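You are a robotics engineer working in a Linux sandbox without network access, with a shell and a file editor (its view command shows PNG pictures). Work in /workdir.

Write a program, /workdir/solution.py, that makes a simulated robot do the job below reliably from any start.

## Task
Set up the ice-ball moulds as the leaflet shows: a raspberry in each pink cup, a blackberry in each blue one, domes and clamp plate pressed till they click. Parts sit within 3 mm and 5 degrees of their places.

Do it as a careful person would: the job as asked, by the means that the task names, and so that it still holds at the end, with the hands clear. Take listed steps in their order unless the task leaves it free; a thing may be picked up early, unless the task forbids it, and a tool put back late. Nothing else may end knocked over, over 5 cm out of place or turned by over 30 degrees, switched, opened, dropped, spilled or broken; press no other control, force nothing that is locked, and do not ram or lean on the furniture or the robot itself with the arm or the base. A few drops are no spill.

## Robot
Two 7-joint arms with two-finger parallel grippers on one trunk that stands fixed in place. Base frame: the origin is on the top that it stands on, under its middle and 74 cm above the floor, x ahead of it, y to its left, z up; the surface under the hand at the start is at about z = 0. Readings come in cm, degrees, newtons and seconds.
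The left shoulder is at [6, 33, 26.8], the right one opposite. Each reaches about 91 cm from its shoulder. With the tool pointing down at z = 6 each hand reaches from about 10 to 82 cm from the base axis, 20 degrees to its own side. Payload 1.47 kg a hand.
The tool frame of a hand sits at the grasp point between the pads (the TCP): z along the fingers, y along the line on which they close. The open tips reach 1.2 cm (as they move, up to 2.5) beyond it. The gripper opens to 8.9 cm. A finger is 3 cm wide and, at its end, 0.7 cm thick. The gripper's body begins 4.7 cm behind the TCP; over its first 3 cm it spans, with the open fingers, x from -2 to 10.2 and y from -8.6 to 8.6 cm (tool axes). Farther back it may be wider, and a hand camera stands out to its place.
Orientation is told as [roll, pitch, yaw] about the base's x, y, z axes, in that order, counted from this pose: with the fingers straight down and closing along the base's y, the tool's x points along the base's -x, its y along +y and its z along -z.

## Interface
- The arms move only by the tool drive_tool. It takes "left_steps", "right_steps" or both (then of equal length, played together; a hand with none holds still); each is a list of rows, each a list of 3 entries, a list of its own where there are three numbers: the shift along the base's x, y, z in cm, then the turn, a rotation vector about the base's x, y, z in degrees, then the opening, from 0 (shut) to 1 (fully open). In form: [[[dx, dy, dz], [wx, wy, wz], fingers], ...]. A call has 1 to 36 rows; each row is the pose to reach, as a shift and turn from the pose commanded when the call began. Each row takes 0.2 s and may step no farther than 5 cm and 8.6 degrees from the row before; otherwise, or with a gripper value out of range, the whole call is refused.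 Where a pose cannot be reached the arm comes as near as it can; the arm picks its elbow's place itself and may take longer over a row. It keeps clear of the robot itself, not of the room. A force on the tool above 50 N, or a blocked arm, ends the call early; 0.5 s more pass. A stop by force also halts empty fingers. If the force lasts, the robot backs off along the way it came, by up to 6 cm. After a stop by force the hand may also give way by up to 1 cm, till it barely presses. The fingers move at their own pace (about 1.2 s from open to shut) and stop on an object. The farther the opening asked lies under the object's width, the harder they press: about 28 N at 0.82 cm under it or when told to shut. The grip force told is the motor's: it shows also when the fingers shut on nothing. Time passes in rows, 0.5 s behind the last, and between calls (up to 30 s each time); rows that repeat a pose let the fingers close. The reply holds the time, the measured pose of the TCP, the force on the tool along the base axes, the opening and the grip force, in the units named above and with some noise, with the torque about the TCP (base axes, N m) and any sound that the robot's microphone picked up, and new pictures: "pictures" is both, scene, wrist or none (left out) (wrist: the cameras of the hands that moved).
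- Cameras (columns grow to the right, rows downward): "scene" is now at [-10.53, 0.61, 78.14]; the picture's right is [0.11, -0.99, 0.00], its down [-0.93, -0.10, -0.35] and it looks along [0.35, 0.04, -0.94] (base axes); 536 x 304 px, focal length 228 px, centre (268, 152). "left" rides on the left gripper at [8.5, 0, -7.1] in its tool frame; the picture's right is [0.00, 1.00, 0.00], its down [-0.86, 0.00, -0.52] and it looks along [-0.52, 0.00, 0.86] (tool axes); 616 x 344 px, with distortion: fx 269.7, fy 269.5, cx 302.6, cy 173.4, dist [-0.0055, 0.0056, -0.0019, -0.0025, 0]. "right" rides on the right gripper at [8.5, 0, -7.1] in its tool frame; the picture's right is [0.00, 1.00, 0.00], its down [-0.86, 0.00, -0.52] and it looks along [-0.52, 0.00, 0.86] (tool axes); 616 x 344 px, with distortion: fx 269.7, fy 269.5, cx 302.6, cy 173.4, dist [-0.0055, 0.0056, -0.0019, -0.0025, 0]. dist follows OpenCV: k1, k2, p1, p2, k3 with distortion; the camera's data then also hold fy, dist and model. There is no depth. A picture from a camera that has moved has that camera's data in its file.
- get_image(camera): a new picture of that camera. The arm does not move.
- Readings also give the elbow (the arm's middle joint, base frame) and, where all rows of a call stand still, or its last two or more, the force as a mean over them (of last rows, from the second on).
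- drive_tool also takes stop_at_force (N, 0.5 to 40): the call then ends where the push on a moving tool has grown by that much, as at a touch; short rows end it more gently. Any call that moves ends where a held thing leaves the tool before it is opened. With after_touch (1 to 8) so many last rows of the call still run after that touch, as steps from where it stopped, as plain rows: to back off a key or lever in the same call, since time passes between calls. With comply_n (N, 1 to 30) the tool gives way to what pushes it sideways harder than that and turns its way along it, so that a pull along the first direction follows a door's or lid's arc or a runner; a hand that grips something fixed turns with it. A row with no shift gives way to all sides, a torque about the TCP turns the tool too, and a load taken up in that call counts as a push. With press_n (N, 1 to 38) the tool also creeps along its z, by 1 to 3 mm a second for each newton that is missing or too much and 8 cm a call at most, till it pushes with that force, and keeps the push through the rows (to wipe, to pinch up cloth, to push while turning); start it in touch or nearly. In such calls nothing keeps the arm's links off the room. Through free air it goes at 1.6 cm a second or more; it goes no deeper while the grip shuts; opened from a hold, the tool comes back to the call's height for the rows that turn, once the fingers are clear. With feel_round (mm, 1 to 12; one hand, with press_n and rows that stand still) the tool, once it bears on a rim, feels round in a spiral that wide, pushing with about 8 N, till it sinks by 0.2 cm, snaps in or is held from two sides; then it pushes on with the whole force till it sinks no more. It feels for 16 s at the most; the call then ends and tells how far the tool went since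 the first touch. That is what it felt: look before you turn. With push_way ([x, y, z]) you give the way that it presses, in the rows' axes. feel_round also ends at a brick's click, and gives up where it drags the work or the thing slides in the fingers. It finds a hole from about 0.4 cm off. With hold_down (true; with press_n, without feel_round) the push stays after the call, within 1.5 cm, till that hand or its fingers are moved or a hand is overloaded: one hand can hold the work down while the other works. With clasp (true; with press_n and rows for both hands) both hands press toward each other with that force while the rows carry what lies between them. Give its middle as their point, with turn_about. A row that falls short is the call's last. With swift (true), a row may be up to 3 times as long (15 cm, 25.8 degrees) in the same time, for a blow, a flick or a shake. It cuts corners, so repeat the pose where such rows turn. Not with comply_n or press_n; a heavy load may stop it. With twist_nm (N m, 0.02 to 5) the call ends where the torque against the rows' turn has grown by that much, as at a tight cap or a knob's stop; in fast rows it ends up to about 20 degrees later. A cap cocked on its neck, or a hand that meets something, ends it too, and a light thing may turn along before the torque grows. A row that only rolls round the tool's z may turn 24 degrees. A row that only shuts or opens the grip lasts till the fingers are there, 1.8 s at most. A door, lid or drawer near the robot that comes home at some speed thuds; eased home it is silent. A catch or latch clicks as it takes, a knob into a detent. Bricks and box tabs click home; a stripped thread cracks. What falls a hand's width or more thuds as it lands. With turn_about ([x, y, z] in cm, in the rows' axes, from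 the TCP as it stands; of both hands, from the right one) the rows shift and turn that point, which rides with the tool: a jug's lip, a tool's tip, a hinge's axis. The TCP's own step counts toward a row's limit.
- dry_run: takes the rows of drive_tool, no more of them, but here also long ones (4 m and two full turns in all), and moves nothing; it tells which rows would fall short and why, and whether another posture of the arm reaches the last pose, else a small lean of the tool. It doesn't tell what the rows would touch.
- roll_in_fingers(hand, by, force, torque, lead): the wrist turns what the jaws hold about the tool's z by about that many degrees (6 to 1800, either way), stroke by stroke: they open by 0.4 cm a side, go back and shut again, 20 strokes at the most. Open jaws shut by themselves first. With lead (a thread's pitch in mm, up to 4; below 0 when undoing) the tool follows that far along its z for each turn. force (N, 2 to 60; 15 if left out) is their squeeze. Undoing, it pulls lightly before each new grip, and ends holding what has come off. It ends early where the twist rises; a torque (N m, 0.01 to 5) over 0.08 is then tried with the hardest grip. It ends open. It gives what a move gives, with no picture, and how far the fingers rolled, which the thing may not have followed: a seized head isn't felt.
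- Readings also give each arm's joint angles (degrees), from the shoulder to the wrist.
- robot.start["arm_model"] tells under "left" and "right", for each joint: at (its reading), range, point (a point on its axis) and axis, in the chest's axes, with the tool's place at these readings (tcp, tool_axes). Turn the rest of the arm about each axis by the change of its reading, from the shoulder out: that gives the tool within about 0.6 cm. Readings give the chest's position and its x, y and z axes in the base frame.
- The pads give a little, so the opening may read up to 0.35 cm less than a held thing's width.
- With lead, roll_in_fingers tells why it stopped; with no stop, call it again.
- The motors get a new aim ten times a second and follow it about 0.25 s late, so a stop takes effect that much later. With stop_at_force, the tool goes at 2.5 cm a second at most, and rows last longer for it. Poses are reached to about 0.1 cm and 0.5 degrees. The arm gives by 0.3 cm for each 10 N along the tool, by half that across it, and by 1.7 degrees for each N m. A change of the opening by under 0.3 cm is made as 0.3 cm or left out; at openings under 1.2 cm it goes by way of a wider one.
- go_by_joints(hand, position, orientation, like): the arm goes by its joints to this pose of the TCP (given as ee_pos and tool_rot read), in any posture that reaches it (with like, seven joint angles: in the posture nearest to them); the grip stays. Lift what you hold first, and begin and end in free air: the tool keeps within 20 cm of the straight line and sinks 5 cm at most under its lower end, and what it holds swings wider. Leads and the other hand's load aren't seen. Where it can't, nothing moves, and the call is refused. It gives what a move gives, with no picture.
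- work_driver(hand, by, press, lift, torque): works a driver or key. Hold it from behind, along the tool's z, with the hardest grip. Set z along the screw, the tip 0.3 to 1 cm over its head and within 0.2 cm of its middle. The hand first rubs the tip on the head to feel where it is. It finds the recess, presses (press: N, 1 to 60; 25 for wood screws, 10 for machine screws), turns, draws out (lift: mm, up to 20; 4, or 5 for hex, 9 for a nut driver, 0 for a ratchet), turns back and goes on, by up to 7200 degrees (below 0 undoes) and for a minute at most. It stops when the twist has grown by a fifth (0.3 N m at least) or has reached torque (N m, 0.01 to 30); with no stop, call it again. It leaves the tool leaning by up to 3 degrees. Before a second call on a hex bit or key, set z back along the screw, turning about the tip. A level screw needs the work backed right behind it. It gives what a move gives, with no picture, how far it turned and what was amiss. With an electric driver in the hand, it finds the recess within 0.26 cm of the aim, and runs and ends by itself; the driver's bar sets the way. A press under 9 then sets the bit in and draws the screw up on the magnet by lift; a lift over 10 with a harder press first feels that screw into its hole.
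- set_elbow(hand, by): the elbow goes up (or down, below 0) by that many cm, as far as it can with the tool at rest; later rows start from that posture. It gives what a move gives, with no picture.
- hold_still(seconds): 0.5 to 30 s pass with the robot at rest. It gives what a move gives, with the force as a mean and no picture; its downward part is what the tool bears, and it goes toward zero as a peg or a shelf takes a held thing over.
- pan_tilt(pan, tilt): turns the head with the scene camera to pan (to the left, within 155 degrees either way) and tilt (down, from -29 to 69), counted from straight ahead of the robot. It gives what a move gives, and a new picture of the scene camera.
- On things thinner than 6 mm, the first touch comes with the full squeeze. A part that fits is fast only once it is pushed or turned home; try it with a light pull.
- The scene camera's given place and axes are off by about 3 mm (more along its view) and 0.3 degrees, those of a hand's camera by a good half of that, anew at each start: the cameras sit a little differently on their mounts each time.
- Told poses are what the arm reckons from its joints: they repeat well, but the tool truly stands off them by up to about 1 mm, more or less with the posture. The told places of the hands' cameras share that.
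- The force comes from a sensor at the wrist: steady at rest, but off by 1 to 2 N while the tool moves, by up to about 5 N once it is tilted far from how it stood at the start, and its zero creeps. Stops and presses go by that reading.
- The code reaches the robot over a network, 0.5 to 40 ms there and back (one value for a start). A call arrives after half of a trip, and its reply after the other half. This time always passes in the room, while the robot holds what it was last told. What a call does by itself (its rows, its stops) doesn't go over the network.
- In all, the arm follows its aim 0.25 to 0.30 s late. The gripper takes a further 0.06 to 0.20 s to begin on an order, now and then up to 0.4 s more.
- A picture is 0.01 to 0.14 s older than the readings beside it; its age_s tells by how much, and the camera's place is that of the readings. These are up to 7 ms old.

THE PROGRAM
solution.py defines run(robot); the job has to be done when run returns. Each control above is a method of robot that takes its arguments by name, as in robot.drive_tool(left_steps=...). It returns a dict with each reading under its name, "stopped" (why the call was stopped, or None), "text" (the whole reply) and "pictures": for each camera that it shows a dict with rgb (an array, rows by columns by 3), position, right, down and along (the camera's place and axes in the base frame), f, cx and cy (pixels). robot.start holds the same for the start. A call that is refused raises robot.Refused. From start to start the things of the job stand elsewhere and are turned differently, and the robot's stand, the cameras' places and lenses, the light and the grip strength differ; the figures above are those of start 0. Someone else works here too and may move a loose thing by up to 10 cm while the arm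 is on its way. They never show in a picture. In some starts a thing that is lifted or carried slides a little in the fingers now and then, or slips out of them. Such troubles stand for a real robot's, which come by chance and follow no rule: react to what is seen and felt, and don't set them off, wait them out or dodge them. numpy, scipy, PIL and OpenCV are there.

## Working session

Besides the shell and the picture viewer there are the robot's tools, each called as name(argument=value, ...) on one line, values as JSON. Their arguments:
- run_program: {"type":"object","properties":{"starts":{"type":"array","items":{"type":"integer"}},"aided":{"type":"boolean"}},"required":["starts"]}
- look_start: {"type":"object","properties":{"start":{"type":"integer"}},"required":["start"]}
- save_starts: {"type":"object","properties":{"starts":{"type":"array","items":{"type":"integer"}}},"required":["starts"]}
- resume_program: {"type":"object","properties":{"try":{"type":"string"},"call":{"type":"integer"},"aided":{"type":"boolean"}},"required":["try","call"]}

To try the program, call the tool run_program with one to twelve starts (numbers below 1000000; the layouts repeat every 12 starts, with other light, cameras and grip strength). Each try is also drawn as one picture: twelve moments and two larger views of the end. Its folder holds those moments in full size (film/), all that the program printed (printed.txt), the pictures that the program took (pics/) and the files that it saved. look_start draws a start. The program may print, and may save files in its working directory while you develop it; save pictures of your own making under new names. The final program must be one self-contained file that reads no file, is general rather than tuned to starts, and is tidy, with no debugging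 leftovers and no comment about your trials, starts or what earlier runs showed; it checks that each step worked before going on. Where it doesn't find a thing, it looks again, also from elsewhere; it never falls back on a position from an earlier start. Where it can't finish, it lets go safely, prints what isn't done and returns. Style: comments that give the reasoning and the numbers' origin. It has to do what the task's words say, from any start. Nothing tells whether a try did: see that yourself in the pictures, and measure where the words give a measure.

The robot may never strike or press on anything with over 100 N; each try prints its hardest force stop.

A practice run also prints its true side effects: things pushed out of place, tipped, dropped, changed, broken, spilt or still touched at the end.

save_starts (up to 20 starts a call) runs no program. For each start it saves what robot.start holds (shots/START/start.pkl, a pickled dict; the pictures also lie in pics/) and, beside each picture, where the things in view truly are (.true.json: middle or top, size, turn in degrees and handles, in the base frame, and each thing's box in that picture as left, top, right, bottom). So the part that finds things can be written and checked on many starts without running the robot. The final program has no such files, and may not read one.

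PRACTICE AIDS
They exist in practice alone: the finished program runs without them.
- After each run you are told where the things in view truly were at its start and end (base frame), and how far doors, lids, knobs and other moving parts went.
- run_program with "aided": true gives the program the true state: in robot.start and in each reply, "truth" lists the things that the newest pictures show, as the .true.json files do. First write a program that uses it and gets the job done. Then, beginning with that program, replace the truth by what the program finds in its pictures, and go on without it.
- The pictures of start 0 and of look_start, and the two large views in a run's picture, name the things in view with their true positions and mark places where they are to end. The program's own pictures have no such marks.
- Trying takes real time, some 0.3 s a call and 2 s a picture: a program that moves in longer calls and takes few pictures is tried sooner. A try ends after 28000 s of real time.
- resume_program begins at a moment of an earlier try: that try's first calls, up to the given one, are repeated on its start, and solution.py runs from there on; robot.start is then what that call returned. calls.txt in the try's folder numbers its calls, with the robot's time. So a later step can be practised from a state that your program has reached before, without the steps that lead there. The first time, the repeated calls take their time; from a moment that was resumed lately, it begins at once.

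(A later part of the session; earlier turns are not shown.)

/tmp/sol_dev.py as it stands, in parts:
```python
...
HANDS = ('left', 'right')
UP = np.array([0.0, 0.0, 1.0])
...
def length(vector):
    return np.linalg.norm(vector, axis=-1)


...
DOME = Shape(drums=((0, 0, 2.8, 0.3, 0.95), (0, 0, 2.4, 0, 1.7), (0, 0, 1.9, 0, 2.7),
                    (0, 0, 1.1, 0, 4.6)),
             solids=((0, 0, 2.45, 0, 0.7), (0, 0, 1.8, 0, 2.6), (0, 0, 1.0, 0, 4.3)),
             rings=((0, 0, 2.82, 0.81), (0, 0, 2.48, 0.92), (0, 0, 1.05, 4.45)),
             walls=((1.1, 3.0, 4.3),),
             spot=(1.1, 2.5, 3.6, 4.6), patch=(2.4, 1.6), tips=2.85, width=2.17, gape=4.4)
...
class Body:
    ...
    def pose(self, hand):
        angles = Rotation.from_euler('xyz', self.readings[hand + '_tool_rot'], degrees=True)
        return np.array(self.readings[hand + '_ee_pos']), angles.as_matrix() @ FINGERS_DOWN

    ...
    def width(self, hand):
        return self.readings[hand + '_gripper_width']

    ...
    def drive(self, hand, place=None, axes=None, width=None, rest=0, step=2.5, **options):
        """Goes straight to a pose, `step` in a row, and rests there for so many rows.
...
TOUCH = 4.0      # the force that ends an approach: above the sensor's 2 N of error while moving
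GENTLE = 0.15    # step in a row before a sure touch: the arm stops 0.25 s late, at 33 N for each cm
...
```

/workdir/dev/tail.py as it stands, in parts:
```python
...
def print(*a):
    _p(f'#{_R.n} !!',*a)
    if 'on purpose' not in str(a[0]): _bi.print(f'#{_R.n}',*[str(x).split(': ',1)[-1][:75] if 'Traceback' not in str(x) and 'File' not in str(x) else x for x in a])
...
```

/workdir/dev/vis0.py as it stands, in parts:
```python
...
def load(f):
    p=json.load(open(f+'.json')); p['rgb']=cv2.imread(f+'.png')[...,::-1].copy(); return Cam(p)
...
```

```bash
cd /workdir && cat > dev/q14.py <<'EOF'
"""close pictures of an unlogged try: call, eye, tilt of the camera"""
import sys,glob,json,numpy as np
for s in sys.argv[2:]:
    print('==',s); out=[]
    for f in sorted(glob.glob(f'runs/{sys.argv[1]}_start{s}/pics/*t.json')):
        p=json.load(open(f)); n=f.split('/')[-1][:-5]
        e=np.array(p['position']); a=np.array(p['along'])
        out.append(f"{n[:5]} {e[0]:.0f},{e[1]:.0f},{e[2]:.0f} a{np.degrees(np.arccos(-a[2])):.0f}")
    print(' | '.join(out))
EOF
python3 dev/q14.py 055 125 126 127; ls runs/055_start126/pics | head -8; cat runs/055_start126/pics/$(ls runs/055_start126/pics | grep json | sed -n 20p)
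```

```text
== 125
000_l 30,-4,39 a31 | 000_r 27,-45,42 a31 | 014_r 38,-12,36 a31 | 022_r -35,-3,36 a31 | 033_l 40,35,36 a31 | 042_r 60,-43,39 a0 | 046_r 36,7,36 a31 | 049_r 77,-25,40 a0 | 053_r 40,-34,36 a31 | 057_r 6,13,39 a0 | 060_r 16,9,36 a31 | 064_r 34,3,39 a0 | 071_r -27,-12,36 a31 | 084_l 0,-21,20 a31 | 088_l 0,-20,11 a31 | 094_l 42,-23,20 a31 | 097_l 42,-23,13 a31 | 107_l 42,-23,20 a31 | 110_l 30,-9,20 a31 | 114_l 30,-9,11 a31 | 119_l 37,-6,20 a31 | 122_l 37,-6,13 a31 | 132_l 37,-6,20 a31 | 140_l 14,-16,24 a14 | 143_l 15,-25,15 a14 | 148_l 15,-16,24 a14 | 166_r 0,-17,24 a24 | 170_r 13,-17,15 a24 | 181_r 22,-15,24 a24 | 184_r 22,-15,17 a25 | 191_r 22,-15,24 a24 | 201_l 19,-17,18 a46 | 204_l 17,-15,8 a46 | 210_l 30,-33,18 a46 | 213_l 30,-33,11 a46 | 220_l 30,-33,18 a46 | 228_l 11,14,24 a4 | 232_l 5,14,15 a4 | 260_l 38,-18,24 a4 | 263_l 38,-18,18 a4 | 272_l 38,-18,24 a4 | 282_r 12,14,24 a4 | 286_r 10,20,15 a4 | 305_r 29,-8,24 a4 | 308_r 29,-8,18 a4 | 316_r 29,-8,24 a4 | 324_r 14,12,24 a4 | 327_r 9,9,15 a4 | 352_r 21,-16,24 a4 | 355_r 21,-16,18 a4 | 364_r 21,-16,24 a4 | 371_r 15,10,24 a4 | 375_r 14,16,15 a4 | 396_r 30,-25,24 a4 | 400_r 30,-25,18 a4 | 408_r 30,-25,24 a3 | 411_r 56,-32,22 a31 | 414_r 57,-32,12 a31 | 418_r 43,-12,22 a31 | 422_r 43,-12,17 a31 | 431_r 43,-13,21 a31 | 434_r 62,-23,22 a31 | 437_r 62,-23,12 a31 | 442_r 35,-5,22 a31 | 445_r 35,-5,17 a31 | 453_r 35,-5,21 a31 | 462_l 38,-40,22 a31 | 465_l 38,-40,13 a31 | 469_l 22,-25,22 a31 | 472_l 21,-25,17 a31 | 482_l 21,-25,21 a31 | 485_l 26,-43,25 a1 | 488_l 24,-48,16 a1 | 492_l 31,-26,26 a1 | 495_l 31,-26,21 a1 | 505_l 30,-26,24 a2 | 512_r 61,-53,20 a31 | 515_r 61,-53,10 a31 | 519_r 35,-11,20 a31 | 522_r 35,-11,19 a30 | 533_r 35,-11,19 a31
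== 126
000_l 29,45,40 a31 | 000_r 38,-0,39 a31 | 015_l 40,13,36 a31 | 019_l 8,-17,36 a31 | 023_l 35,-20,40 a0 | 027_l 63,32,20 a31 | 031_l 63,32,11 a31 | 036_l 37,-0,20 a31 | 040_l 37,0,13 a31 | 047_l 37,0,20 a31 | 052_l 60,22,18 a46 | 056_l 57,23,8 a46 | 061_l 51,16,18 a46 | 065_l 51,16,11 a46 | 072_l 51,16,18 a46 | 082_r 37,32,18 a46 | 086_r 34,32,8 a46 | 092_r 23,35,22 a16 | 096_r 19,43,22 a16 | 100_r 17,44,13 a16 | 106_r 34,27,22 a17 | 110_r 34,27,15 a16 | 117_r 34,27,22 a17 | 120_r 30,42,22 a16 | 124_r 29,44,13 a16 | 128_r 23,13,22 a16 | 132_r 23,13,15 a16 | 138_r 23,13,22 a16 | 149_l 45,52,24 a4 | 153_l 51,53,15 a4 | 170_l 37,6,24 a4 | 174_l 37,6,18 a3 | 183_l 37,6,24 a3 | 187_l 47,47,24 a4 | 191_l 54,49,15 a4 | 214_l 44,16,24 a4 | 218_l 44,15,18 a4 | 226_l 44,16,24 a4 | 235_l 55,51,24 a4 | 238_l 53,57,15 a4 | 251_l 35,23,24 a4 | 255_l 35,23,18 a3 | 263_l 35,23,24 a3 | 272_l 47,48,25 a14 | 275_l 56,50,15 a14 | 296_l 29,14,24 a14 | 299_l 30,13,19 a14 | 308_l 30,13,24 a14 | 313_l 26,-5,22 a31 | 316_l 26,-5,12 a31 | 321_l 43,3,22 a31 | 324_l 43,3,17 a31 | 333_l 43,3,21 a31 | 337_l 17,-13,22 a31 | 340_l 17,-13,12 a31 | 344_l 49,12,22 a31 | 347_l 49,12,17 a31 | 357_l 49,12,21 a31 | 365_r -1,22,22 a31 | 369_r -1,22,13 a31 | 374_r 38,28,22 a31 | 377_r 38,28,17 a31 | 384_r 38,28,21 a31 | 391_r 13,13,26 a14 | 394_r 13,22,17 a14 | 398_r 29,13,26 a14 | 401_r 29,13,22 a14 | 410_r 29,13,25 a14 | 420_l 10,-21,20 a31 | 423_l 11,-20,10 a31 | 428_l 42,9,20 a31 | 431_l 42,9,19 a31 | 441_l 42,9,18 a31
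== 127
000_l 40,-6,30 a31 | 000_r 33,-48,38 a31 | 013_r 39,-41,36 a31 | 017_r 33,12,39 a0 | 025_l 12,-20,20 a31 | 029_l 11,-19,11 a31 | 034_l 37,-20,20 a31 | 038_l 37,-20,13 a31 | 045_l 37,-20,20 a31 | 051_l 58,7,20 a31 | 055_l 57,7,10 a31 | 062_l 42,-8,20 a31 | 066_l 42,-8,13 a31 | 076_l 42,-8,20 a31 | 083_r 31,33,18 a46 | 087_r 29,33,9 a46 | 095_r 20,6,18 a46 | 098_r 20,6,11 a46 | 106_r 20,6,18 a46 | 109_r 9,9,18 a46 | 113_r 8,12,9 a46 | 119_r 32,-6,18 a46 | 122_r 32,-6,11 a46 | 129_r 32,-5,18 a46 | 135_r 23,20,24 a4 | 138_r 25,26,15 a4 | 157_r 34,-15,24 a4 | 160_r 34,-15,18 a4 | 169_r 34,-15,24 a4 | 177_r 28,20,24 a4 | 180_r 30,26,15 a4 | 199_r 36,-3,24 a4 | 202_r 36,-3,18 a4 | 211_r 36,-3,24 a4 | 216_r 28,18,24 a4 | 220_r 21,19,15 a3 | 239_r 24,-1,24 a3 | 242_r 24,-1,18 a3 | 251_r 24,-1,24 a3 | 258_r 27,10,25 a14 | 262_r 29,19,15 a14 | 285_r 24,-11,24 a14 | 288_r 24,-11,19 a14 | 297_r 24,-11,24 a14 | 302_r 44,-24,22 a31 | 305_r 44,-24,12 a31 | 310_r 41,-12,22 a31 | 313_r 41,-12,17 a31 | 322_r 41,-12,21 a31 | 326_r 43,-56,22 a31 | 329_r 43,-56,12 a31 | 333_r 40,2,22 a31 | 336_r 40,2,17 a31 | 345_r 40,2,21 a31 | 348_r 37,-19,20 a46 | 351_r 34,-20,10 a46 | 355_r 30,6,20 a46 | 358_r 30,6,15 a46 | 366_r 30,6,19 a46 | 373_l 18,-39,26 a1 | 377_l 13,-41,16 a1 | 383_l 25,-14,26 a1 | 386_l 25,-14,21 a1 | 395_l 25,-14,24 a1 | 401_r 26,-65,18 a46 | 404_r 24,-64,8 a46 | 408_r 30,3,18 a46 | 411_r 31,2,17 a46 | 422_r 31,2,16 a46
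000_left.json
000_left.png
000_right.json
000_right.png
000_scene.json
000_scene.png
003_scene.json
003_scene.png
{"position": [51.4, 16.36, 17.67], "right": [0.1157, -0.9932, 0.0121], "down": [-0.6884, -0.0714, 0.7218], "along": [-0.716, -0.0917, -0.692], "f": 269.7, "cx": 302.6, "cy": 173.4, "fy": 269.5, "dist": [-0.0055, 0.0056, -0.0019, -0.0025, 0], "model": "radial", "age_s": 0.041}
```

```bash
cd /workdir && cat > dev/probe_truth.py <<'EOF'
def run(robot):
    for t in robot.start.get('truth', []):
        if 'large' in t['name'] or 'cup' in t['name']:
            print(t['name'][-10:], t['centre'], t.get('yaw'), t.get('tilt', 0))
EOF
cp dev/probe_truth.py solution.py
python3 - <<'EOF'
import cv2,numpy as np
rows=[]
for s,ns in ((126,('153_left','174_left','183_left','238_left','255_left','263_left')),(127,('138_right','160_right','169_right','220_right','242_right','251_right'))):
    t=[]
    for n in ns:
        im=cv2.imread(f'runs/055_start{s}/pics/{n}.png')[110:290,212:392]; im=cv2.resize(im,(240,240),interpolation=cv2.INTER_CUBIC); cv2.putText(im,f'{s} {n[:3]}',(4,14),0,.5,(0,255,255),1); t.append(im)
    rows.append(np.hstack(t))
cv2.imwrite('view/a.png',np.vstack(rows))
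EOF
```

```text
(no output)
```

View /workdir/view/a.png

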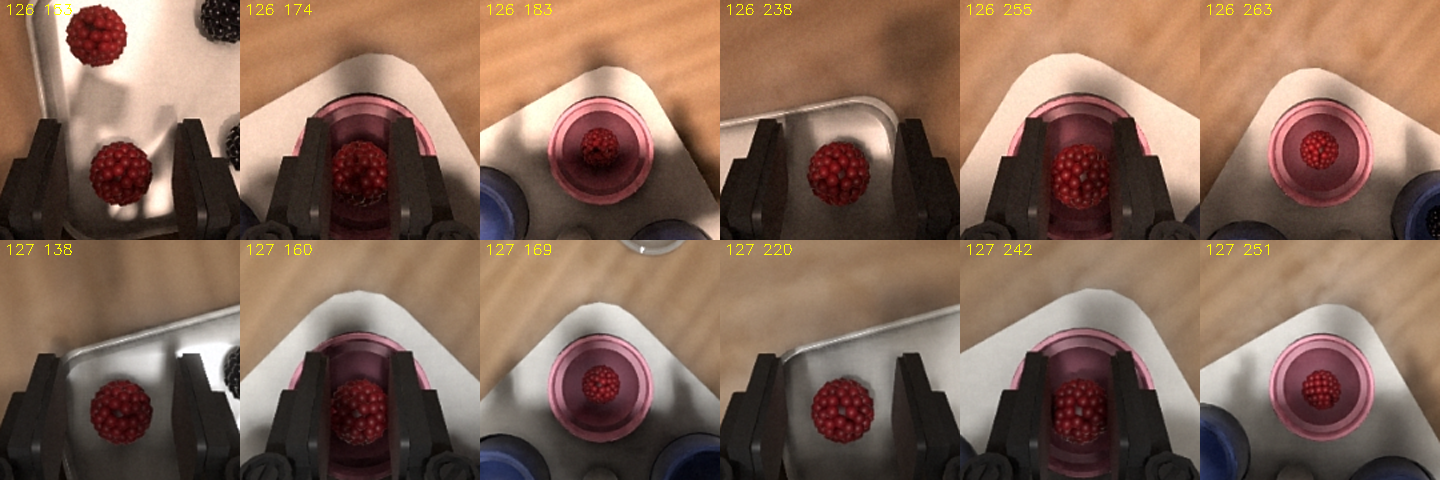

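resume_program(try="055_start126", call=263, aided=true)

```text
start 126: the program ran to its end; ended at 451 s after 0 calls; force stops 0; side effects: none; picture: runs/057_start126/film.png
truly, at the start (base frame, cm): white mould tray middle [35.3, 14.4, 3.5], turned -39.0 degrees; pink mould cup middle [24.0, 31.7, 1.8], turned 105.0 degrees; large raspberry middle [53.6, 55.0, 1.6], turned -155.0 degrees; pink mould cup middle [54.3, 32.0, 1.8], turned -63.0 degrees; large raspberry middle [48.9, 52.7, 1.6], turned -105.0 degrees; blue mould cup middle [47.4, 25.3, 1.8], turned 67.0 degrees; large blackberry middle [51.1, 48.0, 1.6], turned -55.0 degrees; blue mould cup middle [31.7, 38.6, 1.8], turned -74.0 degrees; large blackberry middle [55.8, 50.3, 1.6], turned -5.0 degrees; frosted dome middle [14.5, -4.8, 2.3], turned 53.0 degrees; frosted dome middle [12.6, 22.4, 2.3], turned 156.0 degrees; frosted dome middle [1.5, 13.8, 2.3], turned -21.0 degrees; frosted dome middle [21.6, 2.4, 2.3], turned 110.0 degrees; teal clamp plate middle [5.4, -13.7, 1.7], turned -54.0 degrees; leaflet middle [60.9, 4.8, 13.3], turned -124.0 degrees; square berry dish middle [52.4, 51.5, 0.5], turned -155.0 degrees
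truly, at the end (base frame, cm): white mould tray middle [35.3, 14.4, 3.5], turned -39.0 degrees; large raspberry middle [34.6, 20.5, 2.3], turned 177.0 degrees; pink mould cup middle [36.0, 8.3, 2.2], turned -145.0 degrees; large raspberry middle [36.1, 8.3, 2.3], turned -171.0 degrees; blue mould cup middle [41.4, 15.2, 2.2], turned 90.0 degrees; large blackberry middle [41.4, 15.2, 2.3], turned -60.0 degrees; blue mould cup middle [29.3, 13.7, 2.2], turned -6.0 degrees; large blackberry middle [29.3, 13.8, 2.3], turned -98.0 degrees; frosted dome middle [14.5, -4.8, 2.3], turned 53.0 degrees; frosted dome middle [12.6, 22.4, 2.3], turned 156.0 degrees; frosted dome middle [1.5, 13.8, 2.3], turned -21.0 degrees; frosted dome middle [21.6, 2.4, 2.3], turned 110.0 degrees; teal clamp plate middle [5.4, -13.7, 1.7], turned -54.0 degrees; leaflet middle [60.9, 4.8, 13.3], turned -124.0 degrees; square berry dish middle [52.4, 51.5, 0.5], turned -155.0 degrees
 mould cup [34.7, 20.5, 2.2] 68.0 0
 raspberry [34.6, 20.5, 2.3] 177.0 0
 mould cup [36.0, 8.3, 2.2] -145.0 0
 raspberry [36.1, 8.3, 2.3] -171.0 0
 mould cup [41.4, 15.2, 2.2] 90.0 0
blackberry [41.4, 15.2, 2.3] -60.0 0
 mould cup [29.3, 13.7, 2.2] -6.0 0
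blackberry [29.3, 13.8, 2.3] -98.0 0
```

```bash
cd /workdir && cat solution.py | head -5; wc -l runs/055_start126/calls.txt; sed -n '255,266p' runs/055_start126/calls.txt; tail -3 runs/055_start126/calls.txt; ls runs/055_start126/pics | tail -3; for s in 125 127; do tail -1 runs/055_start$s/calls.txt; ls runs/055_start$s/pics | tail -1; done; ls runs/057_start126 runs/057_start126/pics; cat dev/res.py
```

```text
def run(robot):
    for t in robot.start.get('truth', []):
        if 'large' in t['name'] or 'cup' in t['name']:
            print(t['name'][-10:], t['centre'], t.get('yaw'), t.get('tilt', 0))
394 runs/055_start126/calls.txt
255 438.8 s go_by_joints
256 439.6 s drive_tool
257 440.5 s drive_tool
258 443.4 s drive_tool
259 444.2 s drive_tool
260 445.1 s drive_tool
261 448.7 s drive_tool
262 449.9 s drive_tool
263 450.6 s drive_tool
264 451.6 s drive_tool
265 453.2 s drive_tool
266 455.0 s drive_tool
392 675.3 s drive_tool
393 676.1 s drive_tool
394 679.0 s go_by_joints
431_left.png
441_left.json
441_left.png
483 797.9 s go_by_joints
533_right.png
378 638.2 s go_by_joints
422_right.png
runs/057_start126:
calls.txt
film
film.png
printed.txt
solution.py
# ---- dev only: goes on from a moment of an earlier try
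_FROM,_LAID,_FUM='041_start10',3,{'blue cup'}
def _run(robot):
    L=_pk.load(open(f'/workdir/runs/{_FROM}/log.pkl','rb')); now=robot.start
    def full(rep): return dict(rep,pictures={c:dict(p,rgb=cv2.imdecode(p['rgb'],1)) for c,p in rep['pictures'].items()})
    robot.start=full(L[0][2]); job=Job(robot); b,m=job.body,job.map
    V=[b.view(c,m.room) for c in ('scene',)+HANDS]
    for n in range(1,9):
        if L[n][0]=='pan_tilt': b.readings=full(L[n][2]); V.append(b.view('scene',m.room))
    m.room.find_leaflet(V); m.room.find_table(V)
    for v in V: m.track_tray(v)
    b.readings=now; m.laid=STEPS[:_LAID]; m.fumbled=set(_FUM)
    for h in HANDS: b.asked[h]=b.width(h)
    job.find(STEPS[_LAID].kind)
    try: job.bring(STEPS[_LAID])
    except Trouble as t: print('STOP',t)
    job.leave()ls: cannot access 'runs/057_start126/pics': No such file or directory
```

resume_program(try="055_start126", call=392, aided=true)

```text
start 126: the program ran to its end; ended at 675 s after 0 calls; force stops 0; side effects: none; picture: runs/058_start126/film.png
truly, at the start (base frame, cm): white mould tray middle [35.3, 14.4, 3.5], turned -39.0 degrees; pink mould cup middle [24.0, 31.7, 1.8], turned 105.0 degrees; large raspberry middle [53.6, 55.0, 1.6], turned -155.0 degrees; pink mould cup middle [54.3, 32.0, 1.8], turned -63.0 degrees; large raspberry middle [48.9, 52.7, 1.6], turned -105.0 degrees; blue mould cup middle [47.4, 25.3, 1.8], turned 67.0 degrees; large blackberry middle [51.1, 48.0, 1.6], turned -55.0 degrees; blue mould cup middle [31.7, 38.6, 1.8], turned -74.0 degrees; large blackberry middle [55.8, 50.3, 1.6], turned -5.0 degrees; frosted dome middle [14.5, -4.8, 2.3], turned 53.0 degrees; frosted dome middle [12.6, 22.4, 2.3], turned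 156.0 degrees; frosted dome middle [1.5, 13.8, 2.3], turned -21.0 degrees; frosted dome middle [21.6, 2.4, 2.3], turned 110.0 degrees; teal clamp plate middle [5.4, -13.7, 1.7], turned -54.0 degrees; leaflet middle [60.9, 4.8, 13.3], turned -124.0 degrees; square berry dish middle [52.4, 51.5, 0.5], turned -155.0 degrees
truly, at the end (base frame, cm): white mould tray middle [35.3, 14.5, 3.5], turned -39.0 degrees; pink mould cup middle [34.7, 20.6, 2.2], turned 68.0 degrees; pink mould cup middle [36.1, 8.5, 2.2], turned -143.0 degrees; large raspberry middle [35.8, 8.2, 2.2], turned 175.0 degrees; blue mould cup middle [41.5, 15.1, 2.2], turned 90.0 degrees; large blackberry middle [41.5, 15.1, 2.3], turned -60.0 degrees; blue mould cup middle [29.4, 13.8, 2.2], turned -6.0 degrees; large blackberry middle [29.4, 13.8, 2.3], turned -98.0 degrees; frosted dome middle [41.5, 15.1, 5.6], turned 105.0 degrees; frosted dome middle [29.4, 13.8, 5.6], turned 133.0 degrees; frosted dome middle [34.7, 20.6, 5.6], turned -60.0 degrees; frosted dome middle [36.1, 8.5, 5.6], turned 131.0 degrees; teal clamp plate middle [35.3, 14.5, 7.7], turned -39.0 degrees; leaflet middle [60.9, 4.8, 13.3], turned -124.0 degrees; square berry dish middle [52.4, 51.5, 0.5], turned -155.0 degrees
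 mould cup [34.7, 20.6, 2.2] 68.0 0
 mould cup [36.1, 8.5, 2.2] -143.0 0
 raspberry [35.8, 8.2, 2.2] 175.0 64
 mould cup [41.5, 15.1, 2.2] 90.0 0
blackberry [41.5, 15.1, 2.3] -60.0 0
 mould cup [29.4, 13.8, 2.2] -6.0 0
blackberry [29.4, 13.8, 2.3] -98.0 0
```

```bash
cd /workdir; sed -n '264,320p' runs/055_start126/calls.txt | tr '\n' ';'; echo; sed -n 1,3p solution.py
```

```text
264 451.6 s drive_tool;265 453.2 s drive_tool;266 455.0 s drive_tool;267 455.8 s drive_tool;268 458.0 s drive_tool;269 459.9 s go_by_joints;270 460.8 s go_by_joints;271 463.3 s go_by_joints;272 464.8 s drive_tool;273 465.8 s drive_tool;274 470.1 s drive_tool;275 470.9 s drive_tool;276 473.0 s drive_tool;277 475.0 s drive_tool;278 476.2 s go_by_joints;279 477.0 s drive_tool;280 477.9 s drive_tool;281 480.5 s drive_tool;282 481.2 s drive_tool;283 482.1 s drive_tool;284 485.0 s drive_tool;285 486.6 s drive_tool;286 488.2 s drive_tool;287 489.8 s drive_tool;288 492.2 s drive_tool;289 493.6 s drive_tool;290 495.1 s drive_tool;291 495.9 s drive_tool;292 497.8 s drive_tool;293 500.1 s go_by_joints;294 501.7 s drive_tool;295 502.7 s drive_tool;296 507.1 s drive_tool;297 507.8 s drive_tool;298 510.1 s drive_tool;299 512.0 s drive_tool;300 514.6 s go_by_joints;301 516.2 s drive_tool;302 517.1 s drive_tool;303 519.5 s drive_tool;304 520.2 s drive_tool;305 521.1 s drive_tool;306 523.8 s drive_tool;307 525.4 s drive_tool;308 527.0 s drive_tool;309 528.6 s drive_tool;310 531.0 s drive_tool;311 532.4 s drive_tool;312 534.0 s drive_tool;313 534.7 s drive_tool;314 539.1 s go_by_joints;315 541.4 s drive_tool;316 543.4 s go_by_joints;317 545.7 s go_by_joints;318 547.1 s go_by_joints;319 548.7 s go_by_joints;320 549.6 s go_by_joints;
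def run(robot):
    for t in robot.start.get('truth', []):
        if 'large' in t['name'] or 'cup' in t['name']:
```

resume_program(try="055_start126", call=291, aided=true)

```text
start 126: the program ran to its end; ended at 496 s after 0 calls; force stops 0; side effects: none; picture: runs/059_start126/film.png
truly, at the start (base frame, cm): white mould tray middle [35.3, 14.4, 3.5], turned -39.0 degrees; pink mould cup middle [24.0, 31.7, 1.8], turned 105.0 degrees; large raspberry middle [53.6, 55.0, 1.6], turned -155.0 degrees; pink mould cup middle [54.3, 32.0, 1.8], turned -63.0 degrees; large raspberry middle [48.9, 52.7, 1.6], turned -105.0 degrees; blue mould cup middle [47.4, 25.3, 1.8], turned 67.0 degrees; large blackberry middle [51.1, 48.0, 1.6], turned -55.0 degrees; blue mould cup middle [31.7, 38.6, 1.8], turned -74.0 degrees; large blackberry middle [55.8, 50.3, 1.6], turned -5.0 degrees; frosted dome middle [14.5, -4.8, 2.3], turned 53.0 degrees; frosted dome middle [12.6, 22.4, 2.3], turned 156.0 degrees; frosted dome middle [1.5, 13.8, 2.3], turned -21.0 degrees; frosted dome middle [21.6, 2.4, 2.3], turned 110.0 degrees; teal clamp plate middle [5.4, -13.7, 1.7], turned -54.0 degrees; leaflet middle [60.9, 4.8, 13.3], turned -124.0 degrees; square berry dish middle [52.4, 51.5, 0.5], turned -155.0 degrees
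truly, at the end (base frame, cm): white mould tray middle [35.3, 14.4, 3.5], turned -39.0 degrees; pink mould cup middle [34.7, 20.5, 2.2], turned 68.0 degrees; large raspberry middle [34.6, 20.5, 2.3], turned 177.0 degrees; pink mould cup middle [36.1, 8.4, 2.2], turned -143.0 degrees; large raspberry middle [35.6, 8.1, 2.4], turned 179.0 degrees; blue mould cup middle [41.4, 15.2, 2.2], turned 90.0 degrees; large blackberry middle [41.4, 15.2, 2.3], turned -60.0 degrees; blue mould cup middle [29.4, 13.7, 2.2], turned -6.0 degrees; large blackberry middle [29.4, 13.8, 2.3], turned -98.0 degrees; frosted dome middle [14.5, -4.8, 2.3], turned 53.0 degrees; frosted dome middle [12.6, 22.4, 2.3], turned 156.0 degrees; frosted dome middle [1.5, 13.8, 2.3], turned -21.0 degrees; frosted dome middle [36.1, 8.4, 5.6], turned 131.0 degrees; teal clamp plate middle [5.4, -13.7, 1.7], turned -54.0 degrees; leaflet middle [60.9, 4.8, 13.3], turned -124.0 degrees
 mould cup [34.7, 20.5, 2.2] 68.0 0
 raspberry [34.6, 20.5, 2.3] 177.0 0
 mould cup [36.1, 8.4, 2.2] -143.0 0
 raspberry [35.6, 8.1, 2.4] 179.0 54
 mould cup [41.4, 15.2, 2.2] 90.0 0
blackberry [41.4, 15.2, 2.3] -60.0 0
 mould cup [29.4, 13.7, 2.2] -6.0 0
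blackberry [29.4, 13.8, 2.3] -98.0 0
```

```bash
cd /workdir && grep -n "class Body" solution.py dev/final_055.py; sed -n '/^class Body/,/^# -----/p' dev/final_055.py; cat dev/build.py; cat dev/ed.py
```

```text
dev/final_055.py:1028:class Body:
class Body:

    def __init__(self, robot):
        self.robot, self.readings = robot, robot.start
        self.arms = {hand: Arm(robot.start, hand) for hand in HANDS}
        self.asked = {hand: self.width(hand) for hand in HANDS}
        self.clicks = 0
        # Each hand's camera: its place and axes in the tool frame, and how surely that is known.
        self.mounts, self.sureness = {}, {hand: 0 for hand in HANDS}
        for hand in HANDS:
            (place, tool), (eye, axes) = self.pose(hand), told_pose(robot.start['pictures'][hand])
            self.mounts[hand] = (eye - place) @ tool, tool.T @ axes

    def note(self, reply):
        self.readings = reply
        self.clicks += any(sound in str(reply.get('heard')) for sound in ('snap', 'click'))
        return reply

    def pose(self, hand):
        angles = Rotation.from_euler('xyz', self.readings[hand + '_tool_rot'], degrees=True)
        return np.array(self.readings[hand + '_ee_pos']), angles.as_matrix() @ FINGERS_DOWN

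    def joints(self, hand):
        return np.array(self.readings[hand + '_joint angles'])

    def width(self, hand):
        return self.readings[hand + '_gripper_width']

    def squeeze(self, hand):
        return self.readings[hand + '_finger_force']

    def force(self, hand):
        return np.array(self.readings[hand + '_ft_force'])

    def drive(self, hand, place=None, axes=None, width=None, rest=0, step=2.5, **options):
        """Goes straight to a pose, `step` in a row, and rests there for so many rows.

        Returns why the call was stopped, or None.
        """
        here, now = self.pose(hand)
        shift = np.zeros(3) if place is None else place - here
        turn = Rotation.from_matrix(np.eye(3) if axes is None else axes @ now.T)
        turn = turn.as_rotvec(degrees=True)
        if width is not None:
            self.asked[hand] = width
        opening = float(np.clip(self.asked[hand] / FULL_WIDTH, 0, 1))
        count = int(min(max(length(shift) / step, length(turn) / 6), 28)) + 1
        rows = [[(share * shift).tolist(), (share * turn).tolist(), opening]
                for share in np.minimum(np.arange(1, count + rest + 1) / count, 1)]
        try:
            return self.note(self.robot.drive_tool(**{hand + '_steps': rows}, **options))['stopped']
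        except self.robot.Refused as refusal:
            raise Trouble(f'a move of the {hand} hand was refused: {refusal}') from refusal

    def swing(self, hand, goal):
        """Goes along the straight joint line toward a posture, as far as one call can.

        Returns the posture that was aimed at, or None if even a short step is refused.
        """
        start = self.joints(hand)
        line = np.linspace(start, goal, 17)
        places, axes = self.arms[hand].tool(line)
        # The robot takes such a move only if the tool neither strays nor sinks much, and it may
        # lose the posture where the wrist goes through its stretched position, or a long way.
        strays = length(places - np.linspace(places[0], places[-1], 17)).max()
        sinks = places[[0, -1], 2].min() - places[:, 2].min()
        flips = start[5] * goal[5] < 0 or np.abs(goal - start)[4:6].max() > 70
        short = np.abs(goal - start).max() < 12
        if not short and (strays > 15 or sinks > 3.5 or flips):
            return self.swing(hand, line[8])
        angles = Rotation.from_matrix(axes[-1] @ FINGERS_DOWN).as_euler('xyz', degrees=True)
        try:
            reply = self.robot.go_by_joints(hand=hand, position=places[-1].tolist(),
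                                            orientation=angles.tolist(), like=goal.tolist())
        except self.robot.Refused:
            return None if short else self.swing(hand, line[8])
        if self.note(reply)['stopped']:
            raise Trouble(f'the {hand} arm was stopped on its way: {reply["stopped"]}')
        return goal

    def hand_view(self, hand):
        """The hand camera's picture of the last reply.

        The camera sits some 2 mm off its told place, which is all the play that a cup has in its
        well.  The open fingers, whose place is known, show where it really sits.
        """
        (place, tool), (eye, axes) = self.pose(hand), self.mounts[hand]
        view = View(self.readings['pictures'][hand], place + tool @ eye, tool @ axes, 0.1)
        if self.width(hand) > FULL_WIDTH - 0.05 and self.sureness[hand] < 0.9:
            fingers, share = fit(view, [Thing('fingers', place, tool)], [], 0.6 * np.eye(6)[:3])
            if share > max(self.sureness[hand], 0.5):
                view.eye = view.eye + place - fingers.place
                self.mounts[hand], self.sureness[hand] = ((view.eye - place) @ tool, axes), share
        return view

    def view(self, camera, room):
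        """The camera's picture of the last reply, with robot and leaflet marked as cover."""
        if camera in HANDS:
            view = self.hand_view(camera)
        else:
            picture = self.readings['pictures'][camera]
            view = View(picture, *told_pose(picture), 0.7)
        hulls = [drum_hull(drum) for drum in MAST[:-1]]
        for hand, arm in self.arms.items():
            place, axes = self.pose(hand)
            balls = arm.balls(self.joints(hand), self.width(hand)) + (0, 0, 0, 0.8)
            if hand == camera:   # of its own hand, a camera sees only the fingers
                balls = balls[:sum(map(len, arm.links[:5]))]
            hulls += [ball_hull(ball, view.eye) for ball in balls]
            hulls += [place + hull @ axes.T for hull in finger_hulls(self.width(hand))]
            hulls += [drum_hull(drum) for drum in arm.foot]
        view.hide(hulls + ([room.leaflet_hull()] if room.leaflet else []))
        view.tell_colours(room.ground)
        return view


# ---------------------------------------------------------------------------------------------
"""build.py [tail]: src/*.py -> solution.py (with dev/<tail>.py appended for dev runs)"""
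import glob,sys
def source(): return ''.join(open(f).read() for f in sorted(glob.glob('/workdir/src/*.py'))).rstrip()+'\n'
def module(tail=None):
    import types
    s=source()+(open(f'/workdir/dev/{tail}.py').read() if tail else '')
    open('/tmp/sol_dev.py','w').write(s)
    m=types.ModuleType('sol'); sys.modules['sol']=m; exec(compile(s,'/tmp/sol_dev.py','exec'),m.__dict__); return m
if __name__=='__main__':
    s=source()+''.join('\n\n'+open(f'/workdir/dev/{t}.py').read() for t in sys.argv[1:])
    compile(s,'solution.py','exec'); open('/workdir/solution.py','w').write(s); print(len(s.splitlines()),'lines')
def sub(f,a,b):
    s=open(f).read(); assert s.count(a)==1,(f,a,s.count(a)); open(f,'w').write(s.replace(a,b))
def between(f,a,b,new):
    s=open(f).read(); i=s.index(a); j=s.index(b,i); open(f,'w').write(s[:i]+new+s[j:])
H,P,A,D,B,M,G,J=['/workdir/src/'+n+'.py' for n in 'a_head b_parts c_arm d_see e_body f_map g_scout h_job'.split()]; T='/workdir/dev/tail.py'
```

```bash
cd /workdir && cat > dev/probe_press.py <<'EOF'
# ---- dev only: repeats the press of a dome from a resumed moment, and tells what moves
def run(robot):
    R = robot.start
    hand = min(HANDS, key=lambda h: R[h + '_ee_pos'][2])
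    b = Body.__new__(Body); b.robot, b.readings, b.clicks = robot, R, 0
    b.asked = {h: DOME.width - 0.9 for h in HANDS}
    def tell(tag):
        r = b.readings; p = np.array(r[hand + '_ee_pos'])
        near = [(t['name'][-5:], t['centre'], t['yaw'], t.get('tilt', 0)) for t in r.get('truth', [])
                if length((np.array(t['centre']) - p)[:2]) < 3.5]
        print(tag, r[hand + '_ee_pos'], 'F', r[hand + '_ft_force'], r.get('heard'), near)
    tell('start')
    unloaded = b.force(hand)
    for force in (10, 16, 22, 28, 33):
        if b.clicks: break
        sideways = (b.force(hand) - unloaded) * (1, 1, 0)
        b.drive(hand, b.pose(hand)[0] + 0.015 * sideways, rest=4, press_n=force, push_way=[0, 0, -1], pictures='wrist')
        tell(force)
    b.drive(hand, width=b.width(hand) + 1.3, rest=2, pictures='wrist'); tell('open')
    b.drive(hand, b.pose(hand)[0] + 6 * UP, step=1.5, pictures='wrist'); tell('up')
EOF
python3 dev/build.py probe_press
```

```text
2102 lines
```

resume_program(try="055_start126", call=284, aided=true)

```text
start 126: the program ran to its end; ended at 494 s after 5 calls; force stops 0; side effects: none; picture: runs/060_start126/film.png
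truly, at the start (base frame, cm): white mould tray middle [35.3, 14.4, 3.5], turned -39.0 degrees; pink mould cup middle [24.0, 31.7, 1.8], turned 105.0 degrees; large raspberry middle [53.6, 55.0, 1.6], turned -155.0 degrees; pink mould cup middle [54.3, 32.0, 1.8], turned -63.0 degrees; large raspberry middle [48.9, 52.7, 1.6], turned -105.0 degrees; blue mould cup middle [47.4, 25.3, 1.8], turned 67.0 degrees; large blackberry middle [51.1, 48.0, 1.6], turned -55.0 degrees; blue mould cup middle [31.7, 38.6, 1.8], turned -74.0 degrees; large blackberry middle [55.8, 50.3, 1.6], turned -5.0 degrees; frosted dome middle [14.5, -4.8, 2.3], turned 53.0 degrees; frosted dome middle [12.6, 22.4, 2.3], turned 156.0 degrees; frosted dome middle [1.5, 13.8, 2.3], turned -21.0 degrees; frosted dome middle [21.6, 2.4, 2.3], turned 110.0 degrees; teal clamp plate middle [5.4, -13.7, 1.7], turned -54.0 degrees; leaflet middle [60.9, 4.8, 13.3], turned -124.0 degrees; square berry dish middle [52.4, 51.5, 0.5], turned -155.0 degrees
truly, at the end (base frame, cm): white mould tray middle [35.3, 14.4, 3.5], turned -39.0 degrees; pink mould cup middle [34.7, 20.5, 2.2], turned 68.0 degrees; large raspberry middle [34.6, 20.5, 2.3], turned 177.0 degrees; pink mould cup middle [36.1, 8.4, 2.2], turned -143.0 degrees; large raspberry middle [35.6, 8.1, 2.4], turned 179.0 degrees; blue mould cup middle [41.4, 15.2, 2.2], turned 90.0 degrees; large blackberry middle [41.4, 15.2, 2.3], turned -60.0 degrees; blue mould cup middle [29.4, 13.7, 2.2], turned -6.0 degrees; large blackberry middle [29.4, 13.8, 2.3], turned -98.0 degrees; frosted dome middle [14.5, -4.8, 2.3], turned 53.0 degrees; frosted dome middle [12.6, 22.4, 2.3], turned 156.0 degrees; frosted dome middle [1.5, 13.8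, 2.3], turned -21.0 degrees; frosted dome middle [36.1, 8.4, 5.6], turned 131.0 degrees; teal clamp plate middle [5.4, -13.7, 1.7], turned -54.0 degrees; leaflet middle [60.9, 4.8, 13.3], turned -124.0 degrees
start [36.09, 8.48, 8.81] F [-0.5, 0.0, 1.0] None [('d cup', [36.0, 8.5, 2.2], -144.0, 0), ('berry', [35.5, 8.2, 2.4], 177.0, 54), (' dome', [36.1, 8.5, 5.7], 131.0, 0)]
10 [36.16, 8.43, 8.77] F [-3.4, 0.6, 9.1] None [('d cup', [36.1, 8.5, 2.2], -144.0, 0), ('berry', [35.6, 8.2, 2.4], 178.0, 54), (' dome', [36.1, 8.4, 5.7], 131.0, 0)]
16 [36.2, 8.38, 8.74] F [-4.3, 1.3, 15.0] None [('d cup', [36.1, 8.4, 2.2], -143.0, 0), ('berry', [35.6, 8.1, 2.3], 178.0, 54), (' dome', [36.2, 8.4, 5.7], 131.0, 1)]
22 [36.18, 8.3, 8.64] F [-8.0, 3.2, 23.7] snap [('d cup', [36.1, 8.4, 2.2], -143.0, 0), ('berry', [35.7, 8.1, 2.3], 178.0, 54), (' dome', [36.2, 8.3, 5.6], 131.0, 1)]
open [36.11, 8.38, 8.68] F [0.0, -0.1, 0.2] None [('d cup', [36.1, 8.4, 2.2], -143.0, 0), ('berry', [35.6, 8.1, 2.4], 179.0, 54), (' dome', [36.1, 8.4, 5.6], 131.0, 0)]
up [36.0, 8.62, 13.62] F [0.4, 0.2, 0.4] None [('d cup', [36.1, 8.4, 2.2], -143.0, 0), ('berry', [35.6, 8.1, 2.4], 179.0, 54), (' dome', [36.1, 8.4, 5.6], 131.0, 0)]
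```

```bash
cd /workdir && cat > dev/probe_enter.py <<'EOF'
# ---- dev only: lowers a dome in short calls from a resumed moment, and tells what moves
def run(robot):
    R = robot.start
    hand = min(HANDS, key=lambda h: R[h + '_ee_pos'][2])
    b = Body.__new__(Body); b.robot, b.readings, b.clicks = robot, R, 0
    b.asked = {h: DOME.width - 0.9 for h in HANDS}
    def tell(tag):
        r = b.readings; p = np.array(r[hand + '_ee_pos'])
        near = [(t['name'][-5:], t['centre'], t['yaw'], t.get('tilt', 0)) for t in r.get('truth', [])
                if length((np.array(t['centre']) - p)[:2]) < 3.5]
        print(tag, r[hand + '_ee_pos'], 'F', r[hand + '_ft_force'], bool(r['stopped']), *near)
    tell('start')
    p = b.pose(hand)[0]
    for z in (9.6, 9.3, 9.1, 8.9, 8.6):
        s = b.drive(hand, np.r_[p[:2], z], step=GENTLE, stop_at_force=TOUCH, pictures='wrist'); tell(z)
        if s: break
EOF
python3 dev/build.py probe_enter
```

```text
2098 lines
```

resume_program(try="055_start126", call=283, aided=true)

```text
start 126: the program ran to its end; ended at 488 s after 5 calls; force stops 0; side effects: im dome4 is still touched; picture: runs/061_start126/film.png
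truly, at the start (base frame, cm): white mould tray middle [35.3, 14.4, 3.5], turned -39.0 degrees; pink mould cup middle [24.0, 31.7, 1.8], turned 105.0 degrees; large raspberry middle [53.6, 55.0, 1.6], turned -155.0 degrees; pink mould cup middle [54.3, 32.0, 1.8], turned -63.0 degrees; large raspberry middle [48.9, 52.7, 1.6], turned -105.0 degrees; blue mould cup middle [47.4, 25.3, 1.8], turned 67.0 degrees; large blackberry middle [51.1, 48.0, 1.6], turned -55.0 degrees; blue mould cup middle [31.7, 38.6, 1.8], turned -74.0 degrees; large blackberry middle [55.8, 50.3, 1.6], turned -5.0 degrees; frosted dome middle [14.5, -4.8, 2.3], turned 53.0 degrees; frosted dome middle [12.6, 22.4, 2.3], turned 156.0 degrees; frosted dome middle [1.5, 13.8, 2.3], turned -21.0 degrees; frosted dome middle [21.6, 2.4, 2.3], turned 110.0 degrees; teal clamp plate middle [5.4, -13.7, 1.7], turned -54.0 degrees; leaflet middle [60.9, 4.8, 13.3], turned -124.0 degrees; square berry dish middle [52.4, 51.5, 0.5], turned -155.0 degrees
truly, at the end (base frame, cm): white mould tray middle [35.3, 14.4, 3.5], turned -39.0 degrees; pink mould cup middle [34.7, 20.5, 2.2], turned 68.0 degrees; large raspberry middle [34.6, 20.5, 2.3], turned 177.0 degrees; pink mould cup middle [36.0, 8.5, 2.2], turned -144.0 degrees; large raspberry middle [36.2, 9.0, 2.3], turned 179.0 degrees; blue mould cup middle [41.4, 15.2, 2.2], turned 90.0 degrees; large blackberry middle [41.4, 15.2, 2.3], turned -60.0 degrees; blue mould cup middle [29.3, 13.7, 2.2], turned -6.0 degrees; large blackberry middle [29.3, 13.8, 2.3], turned -98.0 degrees; frosted dome middle [14.5, -4.8, 2.3], turned 53.0 degrees; frosted dome middle [12.6, 22.4, 2.3], turned 156.0 degrees; frosted dome middle [1.5, 13.8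, 2.3], turned -21.0 degrees; frosted dome middle [36.0, 8.5, 5.7], turned 131.0 degrees; teal clamp plate middle [5.4, -13.7, 1.7], turned -54.0 degrees; leaflet middle [60.9, 4.8, 13.3], turned -124.0 degrees
start [36.05, 8.53, 10.15] F [0.1, -0.1, 0.0] False ('d cup', [36.0, 8.3, 2.2], -145.0, 0) ('berry', [36.1, 8.3, 2.3], -171.0, 0) (' dome', [36.1, 8.5, 7.1], 131.0, 0)
9.6 [36.09, 8.53, 9.63] F [0.0, 0.1, 0.0] False ('d cup', [36.0, 8.3, 2.2], -145.0, 0) ('berry', [36.1, 8.3, 2.3], -171.0, 0) (' dome', [36.1, 8.5, 6.6], 131.0, 0)
9.3 [36.03, 8.5, 9.27] F [0.0, 0.2, 0.1] False ('d cup', [36.0, 8.3, 2.2], -145.0, 0) ('berry', [36.1, 8.3, 2.3], -171.0, 0) (' dome', [36.0, 8.5, 6.2], 131.0, 0)
9.1 [36.08, 8.58, 9.14] F [-0.3, -0.1, 0.4] False ('d cup', [36.0, 8.4, 2.3], -145.0, 2) ('berry', [36.1, 8.4, 2.3], -171.0, 2) (' dome', [36.1, 8.6, 6.1], 131.0, 0)
8.9 [36.06, 8.51, 8.88] F [-0.1, 0.1, -0.2] False ('d cup', [36.0, 8.5, 2.2], -144.0, 0) ('berry', [36.2, 9.0, 2.3], 179.0, 54) (' dome', [36.0, 8.5, 5.8], 131.0, 0)
8.6 [36.05, 8.5, 8.8] F [-0.1, 0.0, 0.5] True ('d cup', [36.0, 8.5, 2.2], -144.0, 0) ('berry', [36.2, 9.0, 2.3], 179.0, 54) (' dome', [36.0, 8.5, 5.7], 131.0, 0)
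```

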